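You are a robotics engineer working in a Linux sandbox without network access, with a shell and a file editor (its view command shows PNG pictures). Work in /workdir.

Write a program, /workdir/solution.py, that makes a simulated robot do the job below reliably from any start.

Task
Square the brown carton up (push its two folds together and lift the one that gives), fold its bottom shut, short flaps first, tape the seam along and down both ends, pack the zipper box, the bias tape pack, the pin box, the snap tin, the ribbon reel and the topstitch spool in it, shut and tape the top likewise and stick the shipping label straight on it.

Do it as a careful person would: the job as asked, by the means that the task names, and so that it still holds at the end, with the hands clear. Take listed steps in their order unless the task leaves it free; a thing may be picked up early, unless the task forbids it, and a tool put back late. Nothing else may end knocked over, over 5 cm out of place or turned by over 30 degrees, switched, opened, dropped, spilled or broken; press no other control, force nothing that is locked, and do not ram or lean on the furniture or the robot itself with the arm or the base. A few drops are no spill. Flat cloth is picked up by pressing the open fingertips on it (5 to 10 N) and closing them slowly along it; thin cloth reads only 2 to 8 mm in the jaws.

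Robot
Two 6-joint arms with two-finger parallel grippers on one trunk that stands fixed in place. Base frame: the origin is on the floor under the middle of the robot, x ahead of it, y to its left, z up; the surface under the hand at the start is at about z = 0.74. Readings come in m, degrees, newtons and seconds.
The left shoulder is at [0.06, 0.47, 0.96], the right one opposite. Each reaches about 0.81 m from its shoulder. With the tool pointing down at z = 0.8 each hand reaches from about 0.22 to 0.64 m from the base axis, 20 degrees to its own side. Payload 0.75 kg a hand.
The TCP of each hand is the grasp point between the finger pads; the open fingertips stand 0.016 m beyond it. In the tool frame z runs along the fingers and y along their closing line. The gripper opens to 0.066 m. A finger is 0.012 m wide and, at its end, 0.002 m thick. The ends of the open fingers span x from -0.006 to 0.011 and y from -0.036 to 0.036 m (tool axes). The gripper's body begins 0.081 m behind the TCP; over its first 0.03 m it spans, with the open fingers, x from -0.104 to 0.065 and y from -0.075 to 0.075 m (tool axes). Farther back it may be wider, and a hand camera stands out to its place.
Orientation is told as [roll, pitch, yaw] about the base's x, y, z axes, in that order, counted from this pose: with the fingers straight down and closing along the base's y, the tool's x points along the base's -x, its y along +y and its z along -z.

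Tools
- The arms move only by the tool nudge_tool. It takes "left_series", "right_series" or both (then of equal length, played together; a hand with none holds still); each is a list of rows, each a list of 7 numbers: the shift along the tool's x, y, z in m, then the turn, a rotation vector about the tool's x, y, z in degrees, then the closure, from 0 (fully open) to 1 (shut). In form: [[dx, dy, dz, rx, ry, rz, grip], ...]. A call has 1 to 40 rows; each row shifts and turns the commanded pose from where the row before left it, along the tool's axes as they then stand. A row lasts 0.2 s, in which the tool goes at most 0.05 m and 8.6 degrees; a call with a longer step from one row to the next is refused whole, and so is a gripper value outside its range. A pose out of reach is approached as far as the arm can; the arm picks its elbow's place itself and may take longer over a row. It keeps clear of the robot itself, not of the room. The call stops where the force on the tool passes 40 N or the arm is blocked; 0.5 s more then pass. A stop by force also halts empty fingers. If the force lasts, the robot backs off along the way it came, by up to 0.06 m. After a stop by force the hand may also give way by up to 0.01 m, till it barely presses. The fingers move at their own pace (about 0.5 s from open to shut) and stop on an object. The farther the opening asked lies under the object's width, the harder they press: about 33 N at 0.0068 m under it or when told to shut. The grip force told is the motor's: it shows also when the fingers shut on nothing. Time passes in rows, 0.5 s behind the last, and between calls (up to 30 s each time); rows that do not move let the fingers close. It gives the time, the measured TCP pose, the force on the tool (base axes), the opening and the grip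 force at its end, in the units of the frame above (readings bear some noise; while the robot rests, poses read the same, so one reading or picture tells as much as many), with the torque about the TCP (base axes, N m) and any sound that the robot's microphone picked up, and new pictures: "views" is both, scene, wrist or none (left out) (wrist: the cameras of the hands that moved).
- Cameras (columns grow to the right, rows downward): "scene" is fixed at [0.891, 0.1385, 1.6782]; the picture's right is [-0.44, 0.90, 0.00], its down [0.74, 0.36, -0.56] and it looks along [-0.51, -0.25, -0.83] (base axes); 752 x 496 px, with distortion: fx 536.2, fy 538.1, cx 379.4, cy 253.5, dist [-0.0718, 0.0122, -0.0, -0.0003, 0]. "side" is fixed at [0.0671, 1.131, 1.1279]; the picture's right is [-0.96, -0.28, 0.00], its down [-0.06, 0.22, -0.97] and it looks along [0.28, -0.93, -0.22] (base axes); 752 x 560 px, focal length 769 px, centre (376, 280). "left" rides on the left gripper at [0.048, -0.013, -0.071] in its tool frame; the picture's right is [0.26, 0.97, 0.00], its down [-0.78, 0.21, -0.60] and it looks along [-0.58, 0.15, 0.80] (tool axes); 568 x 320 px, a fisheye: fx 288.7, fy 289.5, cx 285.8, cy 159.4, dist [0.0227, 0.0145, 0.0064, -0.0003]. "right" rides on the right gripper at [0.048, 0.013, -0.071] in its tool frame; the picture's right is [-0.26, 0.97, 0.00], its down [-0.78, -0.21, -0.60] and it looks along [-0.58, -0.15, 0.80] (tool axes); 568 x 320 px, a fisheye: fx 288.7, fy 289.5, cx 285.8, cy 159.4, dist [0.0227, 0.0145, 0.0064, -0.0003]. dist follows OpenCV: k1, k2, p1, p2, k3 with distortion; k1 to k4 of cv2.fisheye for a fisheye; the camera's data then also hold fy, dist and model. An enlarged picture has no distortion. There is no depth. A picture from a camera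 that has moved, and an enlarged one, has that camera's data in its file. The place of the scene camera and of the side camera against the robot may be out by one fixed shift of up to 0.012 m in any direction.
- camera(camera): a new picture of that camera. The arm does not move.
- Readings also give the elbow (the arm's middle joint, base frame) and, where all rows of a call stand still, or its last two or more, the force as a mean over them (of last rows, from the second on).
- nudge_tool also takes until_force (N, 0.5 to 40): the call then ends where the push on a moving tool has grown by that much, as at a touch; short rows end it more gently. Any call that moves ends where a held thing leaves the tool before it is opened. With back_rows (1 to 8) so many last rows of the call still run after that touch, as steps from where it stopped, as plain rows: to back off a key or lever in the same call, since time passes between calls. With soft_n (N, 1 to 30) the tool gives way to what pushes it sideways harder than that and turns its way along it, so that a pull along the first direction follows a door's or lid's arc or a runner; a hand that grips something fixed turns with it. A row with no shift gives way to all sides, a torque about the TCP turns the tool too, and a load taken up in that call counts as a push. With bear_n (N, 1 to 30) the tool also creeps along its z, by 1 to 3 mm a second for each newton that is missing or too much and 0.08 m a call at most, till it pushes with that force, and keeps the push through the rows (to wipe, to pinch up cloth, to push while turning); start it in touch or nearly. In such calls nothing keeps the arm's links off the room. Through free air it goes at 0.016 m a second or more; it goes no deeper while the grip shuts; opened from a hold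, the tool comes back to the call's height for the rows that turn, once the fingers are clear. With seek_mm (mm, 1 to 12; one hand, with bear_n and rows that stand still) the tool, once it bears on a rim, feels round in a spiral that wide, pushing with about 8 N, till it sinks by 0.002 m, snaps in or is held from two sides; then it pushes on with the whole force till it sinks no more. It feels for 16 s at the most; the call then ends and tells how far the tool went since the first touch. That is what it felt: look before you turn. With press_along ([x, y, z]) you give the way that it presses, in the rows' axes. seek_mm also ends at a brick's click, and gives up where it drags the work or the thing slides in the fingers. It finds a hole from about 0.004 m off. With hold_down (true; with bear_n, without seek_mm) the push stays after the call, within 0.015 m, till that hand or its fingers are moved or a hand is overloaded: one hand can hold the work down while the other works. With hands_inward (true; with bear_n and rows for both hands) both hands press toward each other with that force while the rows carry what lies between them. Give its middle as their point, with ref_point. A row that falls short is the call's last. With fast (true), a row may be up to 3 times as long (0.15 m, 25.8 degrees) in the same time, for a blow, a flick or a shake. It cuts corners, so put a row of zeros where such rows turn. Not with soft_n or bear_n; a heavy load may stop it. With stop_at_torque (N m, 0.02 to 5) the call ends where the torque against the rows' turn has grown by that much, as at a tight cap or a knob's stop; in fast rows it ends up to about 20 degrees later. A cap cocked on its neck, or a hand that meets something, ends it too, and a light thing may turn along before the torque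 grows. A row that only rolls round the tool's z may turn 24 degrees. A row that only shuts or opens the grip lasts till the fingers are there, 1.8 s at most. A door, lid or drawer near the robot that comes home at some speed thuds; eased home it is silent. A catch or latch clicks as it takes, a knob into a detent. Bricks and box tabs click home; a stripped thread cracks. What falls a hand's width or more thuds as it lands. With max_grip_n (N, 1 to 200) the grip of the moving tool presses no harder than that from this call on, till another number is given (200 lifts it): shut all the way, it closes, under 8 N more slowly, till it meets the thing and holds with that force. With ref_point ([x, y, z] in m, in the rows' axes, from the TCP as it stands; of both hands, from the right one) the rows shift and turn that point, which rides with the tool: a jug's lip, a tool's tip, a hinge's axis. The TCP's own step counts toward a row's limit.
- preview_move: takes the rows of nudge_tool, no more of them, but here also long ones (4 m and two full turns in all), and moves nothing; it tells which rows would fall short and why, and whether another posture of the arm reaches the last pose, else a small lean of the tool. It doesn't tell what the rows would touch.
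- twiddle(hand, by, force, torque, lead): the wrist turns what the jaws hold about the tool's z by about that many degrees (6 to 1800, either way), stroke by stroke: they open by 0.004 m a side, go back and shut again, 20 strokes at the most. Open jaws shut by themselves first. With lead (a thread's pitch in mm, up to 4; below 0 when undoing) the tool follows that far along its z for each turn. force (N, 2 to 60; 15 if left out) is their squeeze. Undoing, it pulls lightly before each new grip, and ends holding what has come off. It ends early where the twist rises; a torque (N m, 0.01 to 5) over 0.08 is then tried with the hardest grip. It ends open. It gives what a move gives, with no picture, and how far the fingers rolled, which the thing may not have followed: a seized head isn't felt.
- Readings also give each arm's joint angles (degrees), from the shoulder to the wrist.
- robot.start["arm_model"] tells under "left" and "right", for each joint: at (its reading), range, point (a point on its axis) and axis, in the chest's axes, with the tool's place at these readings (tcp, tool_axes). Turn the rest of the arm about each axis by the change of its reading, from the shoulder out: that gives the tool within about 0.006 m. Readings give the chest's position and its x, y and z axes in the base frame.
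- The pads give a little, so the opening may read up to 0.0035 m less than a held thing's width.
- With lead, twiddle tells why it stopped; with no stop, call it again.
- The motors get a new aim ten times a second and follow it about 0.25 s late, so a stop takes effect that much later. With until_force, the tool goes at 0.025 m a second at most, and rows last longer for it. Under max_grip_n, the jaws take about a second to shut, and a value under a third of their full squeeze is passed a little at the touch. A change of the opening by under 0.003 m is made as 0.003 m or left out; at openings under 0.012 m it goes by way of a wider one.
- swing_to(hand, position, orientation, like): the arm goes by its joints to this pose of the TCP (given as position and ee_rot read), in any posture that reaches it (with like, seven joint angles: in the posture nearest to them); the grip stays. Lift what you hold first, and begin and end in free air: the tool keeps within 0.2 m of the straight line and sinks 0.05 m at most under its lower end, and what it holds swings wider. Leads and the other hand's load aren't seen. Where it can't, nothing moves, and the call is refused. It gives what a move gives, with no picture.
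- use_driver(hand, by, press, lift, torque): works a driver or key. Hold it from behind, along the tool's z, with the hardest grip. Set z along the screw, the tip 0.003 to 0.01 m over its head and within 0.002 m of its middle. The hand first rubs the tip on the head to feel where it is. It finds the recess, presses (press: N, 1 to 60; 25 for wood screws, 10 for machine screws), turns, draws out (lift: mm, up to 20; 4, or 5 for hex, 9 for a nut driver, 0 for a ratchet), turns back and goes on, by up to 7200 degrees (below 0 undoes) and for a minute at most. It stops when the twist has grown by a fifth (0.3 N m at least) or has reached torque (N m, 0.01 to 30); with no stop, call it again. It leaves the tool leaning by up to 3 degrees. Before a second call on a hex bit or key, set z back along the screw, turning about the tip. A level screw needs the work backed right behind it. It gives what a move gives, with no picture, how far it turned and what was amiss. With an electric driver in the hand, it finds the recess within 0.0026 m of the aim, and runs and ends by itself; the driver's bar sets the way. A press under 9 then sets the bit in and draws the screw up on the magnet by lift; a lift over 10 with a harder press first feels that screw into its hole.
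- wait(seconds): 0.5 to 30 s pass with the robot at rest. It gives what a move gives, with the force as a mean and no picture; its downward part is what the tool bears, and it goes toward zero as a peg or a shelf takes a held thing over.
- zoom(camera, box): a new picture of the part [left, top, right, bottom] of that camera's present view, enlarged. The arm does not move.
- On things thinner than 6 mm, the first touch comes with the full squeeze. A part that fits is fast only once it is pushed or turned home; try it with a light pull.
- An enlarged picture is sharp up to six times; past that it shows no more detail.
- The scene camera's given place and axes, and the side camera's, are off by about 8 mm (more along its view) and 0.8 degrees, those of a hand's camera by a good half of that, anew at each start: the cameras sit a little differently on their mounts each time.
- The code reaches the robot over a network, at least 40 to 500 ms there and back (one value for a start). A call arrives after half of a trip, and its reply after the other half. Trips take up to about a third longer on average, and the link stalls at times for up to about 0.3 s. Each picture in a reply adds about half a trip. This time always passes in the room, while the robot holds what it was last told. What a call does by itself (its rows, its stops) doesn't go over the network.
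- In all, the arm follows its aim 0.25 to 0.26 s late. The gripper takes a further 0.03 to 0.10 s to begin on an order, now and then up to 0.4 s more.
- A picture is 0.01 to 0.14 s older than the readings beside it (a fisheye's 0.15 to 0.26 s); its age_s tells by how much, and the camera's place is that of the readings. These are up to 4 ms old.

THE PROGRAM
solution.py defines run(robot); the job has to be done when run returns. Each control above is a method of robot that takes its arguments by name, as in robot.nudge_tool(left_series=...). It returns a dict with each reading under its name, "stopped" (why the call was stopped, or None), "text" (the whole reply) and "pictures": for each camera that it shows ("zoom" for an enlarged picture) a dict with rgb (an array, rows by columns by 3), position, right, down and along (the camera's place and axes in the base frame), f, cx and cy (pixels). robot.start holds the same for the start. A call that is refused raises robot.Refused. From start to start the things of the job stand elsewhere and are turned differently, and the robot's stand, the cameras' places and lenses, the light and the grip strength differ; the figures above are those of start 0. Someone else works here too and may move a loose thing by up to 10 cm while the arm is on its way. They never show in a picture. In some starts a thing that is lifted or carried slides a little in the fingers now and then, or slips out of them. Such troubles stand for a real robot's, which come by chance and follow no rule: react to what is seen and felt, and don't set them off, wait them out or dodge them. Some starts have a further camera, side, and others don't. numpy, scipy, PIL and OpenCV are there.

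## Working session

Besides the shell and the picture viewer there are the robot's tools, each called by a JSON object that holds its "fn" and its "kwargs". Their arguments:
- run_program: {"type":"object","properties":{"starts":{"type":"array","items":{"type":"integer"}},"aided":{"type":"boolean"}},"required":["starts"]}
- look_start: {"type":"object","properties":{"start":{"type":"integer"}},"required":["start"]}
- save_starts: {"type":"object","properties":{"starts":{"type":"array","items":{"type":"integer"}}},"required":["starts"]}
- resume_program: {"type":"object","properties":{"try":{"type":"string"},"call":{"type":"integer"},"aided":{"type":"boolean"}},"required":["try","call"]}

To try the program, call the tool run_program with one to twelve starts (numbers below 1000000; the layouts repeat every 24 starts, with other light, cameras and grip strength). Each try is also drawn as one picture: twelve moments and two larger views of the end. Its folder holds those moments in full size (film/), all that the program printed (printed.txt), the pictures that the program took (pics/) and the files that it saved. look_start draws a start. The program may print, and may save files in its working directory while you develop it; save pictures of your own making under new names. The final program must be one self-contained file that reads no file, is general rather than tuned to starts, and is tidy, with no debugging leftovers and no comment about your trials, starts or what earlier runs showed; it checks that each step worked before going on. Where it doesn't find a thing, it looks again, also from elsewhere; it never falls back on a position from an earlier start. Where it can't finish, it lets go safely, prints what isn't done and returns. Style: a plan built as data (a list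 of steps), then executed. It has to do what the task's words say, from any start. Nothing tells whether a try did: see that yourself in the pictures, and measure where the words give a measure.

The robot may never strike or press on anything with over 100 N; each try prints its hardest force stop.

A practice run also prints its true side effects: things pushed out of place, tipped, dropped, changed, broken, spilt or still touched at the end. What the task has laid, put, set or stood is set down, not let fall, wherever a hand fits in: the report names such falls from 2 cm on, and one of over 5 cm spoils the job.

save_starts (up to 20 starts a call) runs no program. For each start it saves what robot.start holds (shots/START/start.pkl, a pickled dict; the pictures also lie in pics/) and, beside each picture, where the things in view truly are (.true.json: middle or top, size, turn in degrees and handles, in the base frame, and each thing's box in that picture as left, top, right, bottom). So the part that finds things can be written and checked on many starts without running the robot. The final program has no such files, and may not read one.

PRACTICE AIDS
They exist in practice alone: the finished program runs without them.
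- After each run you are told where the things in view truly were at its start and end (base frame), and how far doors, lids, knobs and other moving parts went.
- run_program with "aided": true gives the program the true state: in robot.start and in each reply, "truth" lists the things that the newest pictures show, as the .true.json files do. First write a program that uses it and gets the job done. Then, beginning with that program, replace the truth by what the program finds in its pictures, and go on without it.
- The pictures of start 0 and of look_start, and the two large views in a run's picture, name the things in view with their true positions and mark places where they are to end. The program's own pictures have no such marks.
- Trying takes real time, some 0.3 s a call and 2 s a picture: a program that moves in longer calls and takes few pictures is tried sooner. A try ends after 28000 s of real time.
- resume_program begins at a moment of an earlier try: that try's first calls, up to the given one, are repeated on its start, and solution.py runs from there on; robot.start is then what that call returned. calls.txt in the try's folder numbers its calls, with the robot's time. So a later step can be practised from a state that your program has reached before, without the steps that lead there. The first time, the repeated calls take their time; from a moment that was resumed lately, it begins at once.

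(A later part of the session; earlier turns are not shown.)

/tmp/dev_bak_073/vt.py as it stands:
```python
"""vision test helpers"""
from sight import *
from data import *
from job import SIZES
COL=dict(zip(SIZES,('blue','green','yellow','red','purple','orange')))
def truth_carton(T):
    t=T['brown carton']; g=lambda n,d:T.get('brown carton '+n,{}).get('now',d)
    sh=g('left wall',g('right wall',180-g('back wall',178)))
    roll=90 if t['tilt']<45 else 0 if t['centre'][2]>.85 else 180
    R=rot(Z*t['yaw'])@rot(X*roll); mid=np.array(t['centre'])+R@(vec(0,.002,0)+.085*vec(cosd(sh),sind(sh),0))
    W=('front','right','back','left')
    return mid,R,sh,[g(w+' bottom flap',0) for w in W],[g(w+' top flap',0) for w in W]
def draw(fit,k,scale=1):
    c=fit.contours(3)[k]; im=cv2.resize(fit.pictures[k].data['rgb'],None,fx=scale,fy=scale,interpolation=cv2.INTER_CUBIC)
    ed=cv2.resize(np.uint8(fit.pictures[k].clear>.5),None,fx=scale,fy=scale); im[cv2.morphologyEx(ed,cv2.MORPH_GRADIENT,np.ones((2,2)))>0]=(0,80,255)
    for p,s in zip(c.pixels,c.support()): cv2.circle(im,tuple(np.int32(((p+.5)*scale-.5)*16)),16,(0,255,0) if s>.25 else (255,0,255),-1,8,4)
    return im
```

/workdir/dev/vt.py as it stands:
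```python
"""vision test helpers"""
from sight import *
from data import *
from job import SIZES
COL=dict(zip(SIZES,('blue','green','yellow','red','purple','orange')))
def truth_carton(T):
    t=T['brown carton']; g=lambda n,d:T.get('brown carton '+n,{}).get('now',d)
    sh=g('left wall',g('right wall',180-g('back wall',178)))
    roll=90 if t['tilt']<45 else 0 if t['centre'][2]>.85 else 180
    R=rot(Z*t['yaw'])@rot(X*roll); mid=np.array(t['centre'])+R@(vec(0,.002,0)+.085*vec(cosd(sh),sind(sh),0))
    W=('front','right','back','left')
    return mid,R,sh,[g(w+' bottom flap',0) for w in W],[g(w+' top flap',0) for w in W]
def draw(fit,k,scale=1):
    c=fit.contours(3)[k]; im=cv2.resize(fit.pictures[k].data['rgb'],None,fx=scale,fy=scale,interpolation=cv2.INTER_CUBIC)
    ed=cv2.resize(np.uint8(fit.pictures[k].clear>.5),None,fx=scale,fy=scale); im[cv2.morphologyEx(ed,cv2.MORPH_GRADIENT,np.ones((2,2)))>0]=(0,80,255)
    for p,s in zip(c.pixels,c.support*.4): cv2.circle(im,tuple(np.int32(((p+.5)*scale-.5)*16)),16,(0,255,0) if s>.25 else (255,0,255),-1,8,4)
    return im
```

```bash
cd /workdir; ls; wc -l dev/*.py; cat solution.py
```

```text
dev
pics
runs
shots
solution.py
start0
   278 dev/core.py
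    22 dev/data.py
    60 dev/dbg.py
    69 dev/dry.py
     9 dev/ed.py
   223 dev/eyes.py
    29 dev/geom.py
   126 dev/harness.py
   808 dev/job.py
   295 dev/job_v1.py
   109 dev/lib.py
     4 dev/loader.py
    12 dev/mont.py
    11 dev/pk.py
    26 dev/replay.py
    25 dev/servo_fit.py
   350 dev/sight.py
    35 dev/t_cal.py
    34 dev/t_dims.py
    14 dev/t_finger.py
    25 dev/t_finger2.py
    23 dev/t_flap.py
    25 dev/t_poses.py
    36 dev/t_reg.py
    10 dev/t_reg2.py
    36 dev/t_run.py
    16 dev/t_survey.py
    43 dev/viz.py
    17 dev/vt.py
    19 dev/x_crease.py
    45 dev/x_flip.py
    56 dev/x_gun.py
    55 dev/x_gunback.py
    35 dev/x_long.py
    58 dev/x_pack.py
    23 dev/x_short.py
    27 dev/x_tape.py
    27 dev/x_tipup.py
    33 dev/x_yaw.py
  3148 total
import sys
sys.path.insert(0,'/workdir/dev')
from harness import *
def run(robot): drive(robot,PLAN)
```

```bash
cd /workdir; cat dev/core.py; cat dev/harness.py
```

```text
import numpy as np
from scipy.spatial.transform import Rotation

# ---------------------------------------------------------------- geometry

X, Y, Z = np.eye(3)
TOOL_DOWN = np.diag([-1.0, 1.0, -1.0])


def vec(*values):
    return np.array(values, float)


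def unit(v):
    return np.asarray(v, float) / np.linalg.norm(v)


def rot(vector):
    """Rotation matrix of a rotation vector in degrees."""
    return Rotation.from_rotvec(np.array(vector, float), degrees=True).as_matrix()


def rotvec(matrix):
    return Rotation.from_matrix(matrix).as_rotvec(degrees=True)


def sind(angle):
    return np.sin(np.radians(angle))


def cosd(angle):
    return np.cos(np.radians(angle))


def wrap(angle, period=360.0):
    return (angle + period / 2) % period - period / 2


def attitude(heading, lean, spin=0.0):
    """Tool axes: fingers lean from straight down toward a heading, then spin about themselves.

    Without spin the jaws close across the heading and the camera is on the lower side."""
    return rot(Z * heading) @ rot(Y * -lean) @ TOOL_DOWN @ rot(Z * spin)


class Frame:
    """A place and a turn about the vertical."""

    def __init__(self, origin, yaw):
        self.origin, self.yaw, self.R = np.array(origin, float), yaw, rot(Z * yaw)

    def __call__(self, x, y, z):
        return self.origin + self.R @ vec(x, y, z)

    def local(self, points):
        return (points - self.origin) @ self.R

    def toward(self, other, share):
        return Frame(self.origin + (other.origin - self.origin) * share, self.yaw + (other.yaw - self.yaw) * share)

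    def gap(self, other):
        return np.linalg.norm((other.origin - self.origin)[:2])

    def clearance(self, size, points):
        """The least distance of points from a box, or a cylinder, that stands here."""
        q = self.local(points) - Z * size[2] / 2
        if size[0] == size[1]:
            out = np.c_[np.hypot(q[:, 0], q[:, 1]) - size[0] / 2, np.abs(q[:, 2]) - size[2] / 2]
        else:
            out = np.abs(q) - np.array(size) / 2
        return (np.linalg.norm(np.maximum(out, 0), axis=1) + np.minimum(out.max(axis=1), 0)).min()


# ---------------------------------------------------------------- arms

SIDES = ('left', 'right')
UPPER_ARM, FOREARM, HAND = vec(0.0595, 0, 0.3), 0.3, 0.2
JOINT_MIN, JOINT_MAX = vec(-170, -104, 6, -174, -104, -174), vec(170, 69, 176, 174, 125, 174)
WRIST_REACH = 0.593
ROW_SHIFT, ROW_TURN, CALL_ROWS = 0.0495, 8.5, 40
OPENING = 0.066
COMPLIANCE = vec(0, 0.52, 1.25, 2.0, 2.0, 3.0)


class Setback(Exception):
    """A step did not come out as it should."""


def other_wrist(q):
    return q * vec(1, 1, 1, 1, -1, 1) + vec(0, 0, 0, 180, 0, 180)


class Arm:
    """Kinematics of one arm, and a model of how its soft joints trail their command."""

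    def __init__(self, side):
        self.side = side
        self.sign = 1.0 if side == 'right' else -1.0
        self.shoulder = vec(0.06, -0.47 * self.sign, 0.96)
        self.way, self.offsets = np.zeros((2, 6))
        self.grip = 0.0
        self.weight, self.weight_at = 0.0, np.zeros(3)

    def read(self, reply):
        turn = Rotation.from_euler('xyz', reply[self.side + '_ee_rot'], degrees=True)
        self.told = (np.array(reply[self.side + '_position']), turn.as_matrix() @ TOOL_DOWN,
                     np.delete(np.array(reply[self.side + '_joint angles'], float), 2))
        self.p, self.R, self.q = self.corrected(*self.told)
        self.width = reply[self.side + '_width']
        self.force = np.array(reply[self.side + '_wrist_force'])

    def corrected(self, p, R, q):
        """Where the tool and the joints truly are at these readings."""
        read, true = self.chain(q), self.chain(q + self.offsets)
        return p + true[0] - read[0], true[1] @ read[1].T @ R, q + self.offsets

    def chain(self, q):
        """Tool pose, joint axes and points on them."""
        waist = rot(Z * self.sign * q[0])
        upper = waist @ rot(Y * q[1])
        elbow = self.shoulder + upper @ UPPER_ARM
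        fore = upper @ rot(Y * q[2]) @ rot(Z * self.sign * q[3])
        wrist = elbow + FOREARM * fore[:, 2]
        R = fore @ rot(Y * q[4]) @ rot(Z * self.sign * q[5])
        axes = np.array([self.sign * Z, waist[:, 1], waist[:, 1], self.sign * fore[:, 2], fore[:, 1],
                         self.sign * R[:, 2]])
        points = np.array([self.shoulder, self.shoulder, elbow, wrist, wrist, wrist])
        return wrist + HAND * R[:, 2], R, axes, points

    def joints(self, p, R, near=None):
        """Joint angles for a pose, in the wrist posture nearest to `near`; None if it is too far off."""
        w = p - HAND * R[:, 2] - self.shoulder
        a, b, d = np.linalg.norm(UPPER_ARM), FOREARM, np.linalg.norm(w)
        if d > a + b - 0.001:
            return None
        bend = np.arccos(np.clip((d * d - a * a - b * b) / (2 * a * b), -1, 1))
        rise = np.arctan2(np.hypot(w[0], w[1]), w[2]) - np.arctan2(b * np.sin(bend), a + b * np.cos(bend))
        waist, crook = np.arctan2(w[1], w[0]), np.arctan2(UPPER_ARM[0], UPPER_ARM[2])
        M = (rot(Z * np.degrees(waist)) @ rot(Y * np.degrees(rise + bend))).T @ R
        q = np.degrees([self.sign * waist, rise - crook, bend + crook, self.sign * np.arctan2(M[1, 2], M[0, 2]),
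                        np.arccos(np.clip(M[2, 2], -1, 1)), self.sign * np.arctan2(M[2, 1], -M[2, 0])])
        if near is None:
            return q
        options = [q, other_wrist(q)]
        return min((near + wrap(option - near) for option in options), key=lambda o: np.abs(o - near).sum())

    def slack(self, p, R):
        """How much farther out the wrist could be at this pose."""
        return WRIST_REACH - np.linalg.norm(p - HAND * R[:, 2] - self.shoulder)

    def reaches(self, p, R):
        q = self.joints(p, R)
        return self.slack(p, R) > 0.004 and (q > JOINT_MIN).all() and (q < JOINT_MAX - 1).all()

    def lag(self, q, way):
        """How far each joint rests from its command after turning the given way: offset and sag less friction."""
        p, R, axes, points = self.chain(q)
        lever = -np.cross(axes, p - 0.11 * R[:, 2] - points)[:, 2]
        burden = -np.cross(axes, p + R @ self.weight_at - points)[:, 2] * self.weight
        friction = vec(0.22, 0.33 + 1.7 * abs(lever[1]), 0.5, 0.18, 0.28, 0.22)
        return self.offsets + vec(0, 2.4, 1.3, 5.0, 3.0, 0) * lever + COMPLIANCE * burden - way * friction

    def rebase(self):
        """In free air the command follows from the readings."""
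        self.goal = (self.p, self.R)
        self.goal_q = self.joints(self.p, self.R, self.q)
        if self.goal_q is None:
            self.goal_q = self.q
        self.aim = self.chain(self.goal_q - self.lag(self.goal_q, self.way))[:2]

    def solve(self, p, R, near=None):
        """Joint angles for a pose; one just out of reach is drawn toward the shoulder."""
        inward = unit(self.shoulder - p + HAND * R[:, 2])
        for self.short in np.arange(0, 0.03, 0.002):
            q = self.joints(p + inward * self.short, R, near)
            if q is not None and q[1] < JOINT_MAX[1] and (near is None or ((q > JOINT_MIN) & (q < JOINT_MAX)).all()):
                return q
        raise Setback(f'the {self.side} arm does not reach {np.round(p, 3)}')

    def command(self, p, R):
        """The pose to ask for, so that the arm comes to the one given."""
        q = self.solve(p, R, self.goal_q)
        self.way = np.clip(self.way + (q - self.goal_q) / 0.15, -1, 1)
        self.goal, self.goal_q = (p, R), q
        return self.chain(q - self.lag(q, self.way))[:2]


def between(a, b, share):
    return a[0] + (b[0] - a[0]) * share, a[1] @ rot(rotvec(a[1].T @ b[1]) * share)


def row_count(a, b, shift, turn):
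    return max(1, int(np.ceil(max(np.linalg.norm(b[0] - a[0]) / shift,
                                  np.linalg.norm(rotvec(a[1].T @ b[1])) / turn) - 1e-6)))


class Rig:
    """Moves both hands through waypoints given in the base frame."""

    def __init__(self, robot):
        self.robot = robot
        self.arms = {side: Arm(side) for side in SIDES}
        self.left, self.right = self.arms['left'], self.arms['right']
        self.note(robot.start)
        for arm in self.arms.values():
            arm.rebase()

    def note(self, reply):
        self.reply = reply
        for arm in self.arms.values():
            arm.read(reply)

    def call(self, name, **arguments):
        return getattr(self.robot, name)(**arguments)

    def move(self, left=None, right=None, speed=0.2, spin=38.0, free=SIDES, rest=0, **options):
        """Waypoints are (place, axes, closure); None or a missing entry keeps the value before.

        `free` names the hands that end in free air. Returns why the move was stopped, or None."""
        paths = {side: path if isinstance(path, list) else [path]
                 for side, path in zip(SIDES, (left, right)) if path is not None}
        rows = {side: [] for side in paths}
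        for index in range(max(map(len, paths.values()))):
            starts, ends = {}, {}
            for side, path in paths.items():
                arm = self.arms[side]
                p, R, grip = (*path[min(index, len(path) - 1)], None, None)[:3]
                starts[side] = arm.goal
                ends[side] = (arm.goal[0] if p is None else p, arm.goal[1] if R is None else R)
                arm.grip = arm.grip if grip is None else float(grip)
            count = max(row_count(starts[side], ends[side], speed * 0.2, spin * 0.2) for side in paths)
            for step in range(1, count + 1):
                self.add_rows(rows, {side: self.arms[side].command(*between(starts[side], ends[side], step / count))
                                     for side in paths})
        for _ in range(rest):
            self.add_rows(rows, {side: self.arms[side].aim for side in paths})
        for first in range(0, len(rows[next(iter(paths))]), CALL_ROWS):
            series = {side + '_series': rows[side][first:first + CALL_ROWS] for side in paths}
            self.note(self.call('nudge_tool', views='none', **series, **options))
            if self.reply['stopped']:
                break
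        for side in paths:
            arm = self.arms[side]
            if self.reply['stopped'] or side in free:
                arm.rebase()
            if self.reply['stopped']:
                arm.aim = arm.told[:2]
        return self.reply['stopped']

    def swing(self, flipped=(), **poses):
        """Takes hands through free air by their joints; `flipped` names those that end with the wrist bent back."""
        ends = {side: self.arms[side].solve(*pose[:2]) for side, pose in poses.items()}
        ends = {side: wrap(other_wrist(q)) if side in flipped or abs(q[3]) > 135 else q
                for side, q in ends.items()}
        count = int(max(np.abs(q - self.arms[side].goal_q).max() for side, q in ends.items()) / 4) + 1
        paths = {side: [(*self.arms[side].chain(between_joints)[:2], (*poses[side], None)[2])
                        for between_joints in np.linspace(self.arms[side].goal_q, q, count + 1)[1:]]
                 for side, q in ends.items()}
        return self.move(**paths, speed=0.24, spin=42, rest=1)

    def add_rows(self, rows, aims):
        starts = {side: self.arms[side].aim for side in aims}
        count = max(row_count(starts[side], aims[side], ROW_SHIFT, ROW_TURN) for side in aims)
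        for side, aim in aims.items():
            arm = self.arms[side]
            for step in range(1, count + 1):
                (p, R), arm.aim = arm.aim, between(starts[side], aim, step / count)
                rows[side].append([*map(float, R.T @ (arm.aim[0] - p)), *map(float, rotvec(R.T @ arm.aim[1])),
                                   arm.grip])

    def settle(self, within=0.002, tries=3, **poses):
        """Corrects hands in free air until they read close to their poses."""
        for _ in range(tries):
            poses = {side: pose for side, pose in poses.items()
                     if np.linalg.norm(self.arms[side].p - pose[0]) > within}
            if not poses:
                return
            self.move(**poses, rest=1)
"""dev loader: truth eyes that also record the pictures, per-step pickles"""
import sys,os,pickle,traceback,cv2
sys.path.insert(0,'/workdir/dev')
from dbg import *
import dbg, job
from job import *
import time
from vt import truth_carton,draw
TN=lambda n:{'tape gun':'red tape gun','label':'shipping label'}.get(n,n)
def tframe(T,n): t=T[TN(n)]; return Frame((*t['centre'][:2],TABLE+RAISED.get(n,0)),t['yaw']+90*(n=='label'))
def diff(a,b,per=360): return 'none' if a is None else f_([*((a.origin-b.origin)[:2]*1000),wrap(a.yaw-b.yaw,per) if per else 0])
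class Dry:
    """expected values, for dry runs"""
    dry=True
    def __init__(s,rig): s.rig=rig
    def take(s,*a): return []
    def note(s,*a): pass
    peek=note
    def flat(s,p,old,sh): return old or tframe(s.rig.T,'brown carton'),s.rig.job.shear
    def layout(s,p):
        T=s.rig.T; T.setdefault('red tape gun',dict(centre=GUNS(T),yaw=10)); return {n:tframe(T,n) for n in SHAPES}
    def is_bare(s,p,spot,r): return spot[1]>.52
    def thing(s,p,n,e=None): return e
    def carton(s,p,e,m,roll,flaps,lower,loose): return e,90,np.array(flaps,float)
    def taped(s,p,pts,*a): return np.ones(len(pts))
class Spy(Eyes):
    """real eyes that log against the truth (if aided) and record their pictures"""
    dry=False; busy=False
    def save(s,tag,pics,T,**info):
        b=s.rig; pics={c:dict(p,rgb=cv2.imencode('.png',p['rgb'])[1]) for c,p in pics.items()}
        pickle.dump(dict(tag=tag,pics=pics,T=T,Tall=b.T,info=info,errors=s.errors,mounts=s.mounts,step=b.step,arms={h:dict(p=a.p,R=a.R,q=a.q,told=a.told,width=a.width,way=a.way,force=a.force) for h,a in b.arms.items()}),open(f'look{b.n:04d}.pkl','wb'))
    def take(s,*sides):
        b=s.rig; P=[]; T={}
        for c in sides: b.Tnow={}; P+=Eyes.take(s,c); T.update(b.Tnow)
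        b.Tnow=T; s.save('take',{p.side:p.data for p in P},T); return P
    def q(s): return 'q%.2f/%d'%s.last.quality()
    def flat(s,*a):
        f,sh=Eyes.flat(s,*a); T=s.rig.T
        print(f'   [{s.rig.n}] flat',f_(f.origin[:2]*1000),'%.0f sh %.0f'%(f.yaw,sh),s.q(),*(('err',diff(f,tframe(T,'brown carton')),'sh',truth_carton(T)[2],'tilt',T['brown carton']['tilt']) if 'brown carton' in T else ())); return f,sh
    def layout(s,p):
        s.busy=True; pl=Eyes.layout(s,p); s.busy=False; T=s.rig.T
        print('   layout',' '.join(n[:3]+':'+(diff(pl.get(n),tframe(T,n),0) if TN(n) in T else str(n in pl)) for n in SHAPES)); return pl
    def thing(s,p,n,e=None):
        f=Eyes.thing(s,p,n,e); T=s.rig.T
        if not s.busy: print(f'   [{s.rig.n}] {n}',f and f_([*f.origin[:2]*1000,f.yaw]),'moved',e and diff(f,e,0),'s%.2f'%s.sure,*(('err',diff(f,tframe(T,n),180*(n not in('snap tin','ribbon reel','topstitch spool'))),'z %d tilt %d'%(T[TN(n)]['foot_top_z'][0]*1000,T[TN(n)]['tilt'])) if TN(n) in s.rig.Tnow else ()))
        return f
    def carton(s,p,e,mid,roll,flaps,lower,loose):
        b=s.rig; T=b.T; out=''
        try: r=f,sh,fl=Eyes.carton(s,p,e,mid,roll,flaps,lower,loose)
        except Setback: b.say(); raise
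        if 'brown carton' in T:
            c=truth_carton(T); out='err '+diff(Frame(f(*mid),f.yaw),Frame(c[0],T['brown carton']['yaw']))+f" sh {180-c[2] if lower else c[2]:.0f} fl {f_(np.array(c[4])[[2,1,0,3]] if lower else c[3])} "
            out+=' '.join(n[:3]+'('+f_(f.local(np.array(t['centre']))*1000)+' t%d)'%t['tilt'] for n,t in b.Tnow.items() if n in (*SIZES,'shipping label') and np.abs(f.local(np.array(t['centre']))).max()<.12)
        print(f'   [{b.n}] carton',f_([*f.origin[:2]*1000,f.yaw]),'sh %.0f fl'%sh,f_(fl),s.q(),out); return r
    def note(s,t): print('     ',t)
    def peek(s,tag,*cams):
        b=s.rig; j=b.job; r=b.right; pics={}; T={}
        if not b.aided: return print(f'   [{b.n}] {tag}')
        for c in cams: pics[c]=b.call('camera',camera=c)['pictures'][c]; T.update(b.Tnow)
        try: pics['scene']=b.snap(j.carton(0,0,j.rim*.7) if j.rim else j.flat(.05,0,.05),.25,'scene',say=False)['pictures']['zoom']; T.update(b.Tnow)
        except b.robot.Refused: pass
        b.Tnow=T; s.save('peek',pics,T,what=tag,carton=(j.carton.origin,j.carton.yaw),rim=j.rim)
        if r.weight:
            L=lambda v:f_((j.carton.local(r.p+r.R@v)-Z*(j.rim+.004))*1000); c=truth_carton(b.T)
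            print(f'   [{b.n}] {tag}: read',L(j.roller),'true',L(gun_in_tool(b,GUN_TO_TOOL,False)[1]) if 'red tape gun' in b.Tnow else '?','carton',f_(j.carton.local(c[0])*1000),'%.0f'%(b.T['brown carton']['yaw']-j.carton.yaw))
        else:
            print(f'   [{b.n}] {tag}:',*[f"{h[0]} e={f_((a.p+a.R@TIP-a.goal[0]-a.goal[1]@TIP)*1000)} F={f_(a.force)} w={a.width*1000:.1f}" for h,a in b.arms.items()],end=''); b.say()
def GUNS(T):
    l=T['shipping label']['centre']; return [.456+(l[0]-.62),-.546+(l[1]-.21)*.67,.769]
def drive(robot,*a,**k):
    if type(robot).__name__=='Fake': return drive_(robot,*a,**k)
    out=sys.stdout; sys.stdout=open('log.txt','w',buffering=1)
    try: drive_(robot,*a,**k)
    finally: sys.stdout.close(); sys.stdout=out
    L=open('log.txt').read().split('\n'); print([l for l in L if l.startswith('==')][-1]); print(L[-2][:200])
def drive_(robot,steps,state=None,setup=None,eyes=None):
    dry=type(robot).__name__=='Fake'; eyes=Dry if dry else Spy
    if state and state.endswith('.pkl'):
        d=pickle.load(open('/workdir/runs/'+state,'rb')); b=DRig.__new__(DRig); b.__dict__.update(d['rig']); b.robot=robot
        if type(robot).__name__=='Fake': robot.adopt(b)
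        elif 'left_position' in robot.start: b.note(robot.start)
        e=eyes.__new__(eyes); e.__dict__.update(d['eyes'],rig=b); j=Job(b,e); j.__dict__.update(d['job'])
    else:
        b=dbg.begin(robot,state); j=Job(b,eyes(b))
    b.job=j; b.aided='truth' in robot.start
    if setup: setup(j)
    for k,(name,*args) in enumerate(steps):
        b.step=name
        print(f'== {name} {args} call {b.n} t={getattr(b,"reply",{}).get("t",0):.0f}')
        if j.eyes.dry: scene(j,name)
        if j.eyes.dry: j.holds=lambda *a:True
        for attempt in range(3):
            try: getattr(j,name)(*args); break
            except Exception as e:
                if isinstance(e,Setback) and name in('pack','clear_table') and attempt<2: print('   SETBACK',e); continue
                traceback.print_exc(limit=-3,file=sys.stdout); return
        if not j.eyes.dry:
            pickle.dump(dict(rig={k:v for k,v in b.__dict__.items() if k not in('robot','reply','job')},eyes={k:v for k,v in j.eyes.__dict__.items() if k not in('rig','last')},job={k:v for k,v in j.__dict__.items() if k not in('rig','eyes','left','right')}),open(f's{b.n}.pkl','wb'))
    print('== end call',b.n)
def scene(j,name):
    geom.OBST.clear(); geom.PAY.clear(); f=j.carton
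    if name in('tape_seam','return_gun'): geom.PAY['right']=(geom.GUN-GUN_GRIP)@GUN_TO_TOOL
    if j.label is not None:
        obst(feeder=(j.label(.026,0,-.0375),(.06,.059,.037),j.label.R))
        if name not in('take_gun','tape_seam','return_gun'): obst(roll=(j.gun(.0365,.0095,0),(.04,.04,.029)),handle=(j.gun(-.09,-.017,0),(.06,.011,.018),j.gun.R))
    if name=='line_up':
        places=[Frame((x,y,TABLE),yaw) for x in (.46,.475,.49,.505) for y in np.arange(-.23,-.04,.01) for yaw in (-90,-97,-104,-111)]
        g=max(places,key=lambda p:min(j.room_at(p),.025)-.02*p.gap(j.flat)-.00003*abs(p.yaw-j.flat.yaw)); print('   goal',g.origin,g.yaw,'room %.3f'%j.room_at(g),'from',j.flat.origin,j.flat.yaw,'%.3f'%j.room_at(j.flat))
        o=j.eyes.flat; n=[0]
        def flat(p,old,sh):
            n[0]+=1; return (old if n[0]==1 else g),j.shear
        j.eyes.flat=flat
    if name=='square_up':
        o=j.lift_fold
        def lf(h): o(h); j.shear=77
        j.lift_fold=lf
    if name=='stand_up': obst(**{f'f{s}':(BENCH(0,s*.087,.227),(.12,.002,.0415),BENCH.R) for s in(1,-1)})
    if j.rim is None: return
    h=j.rim/2
    if name in('pack','crease_short_flaps','fold_short_flaps'):
        obst(**{f'w{s}':(f(0,s*.087,h),(.12,.002,h),f.R) for s in(1,-1)})
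    elif name!='turn_over': obst(box=(f(0,0,h),(.124,.089,h),f.R))
    if name=='pack': obst(**{f'e{s}':(f(s*.122,0,.092),(.002,.083,.092),f.R) for s in(1,-1)})
    if name in('pack','crease_short_flaps','fold_short_flaps'):
        a=-49 if j.rim<.15 else 0
        obst(**{f'f{s}':(j.flap_point(True,s,a,.0415),(.12,.002,.0415),f.R@rot(X*s*a)) for s in(1,-1)})
```

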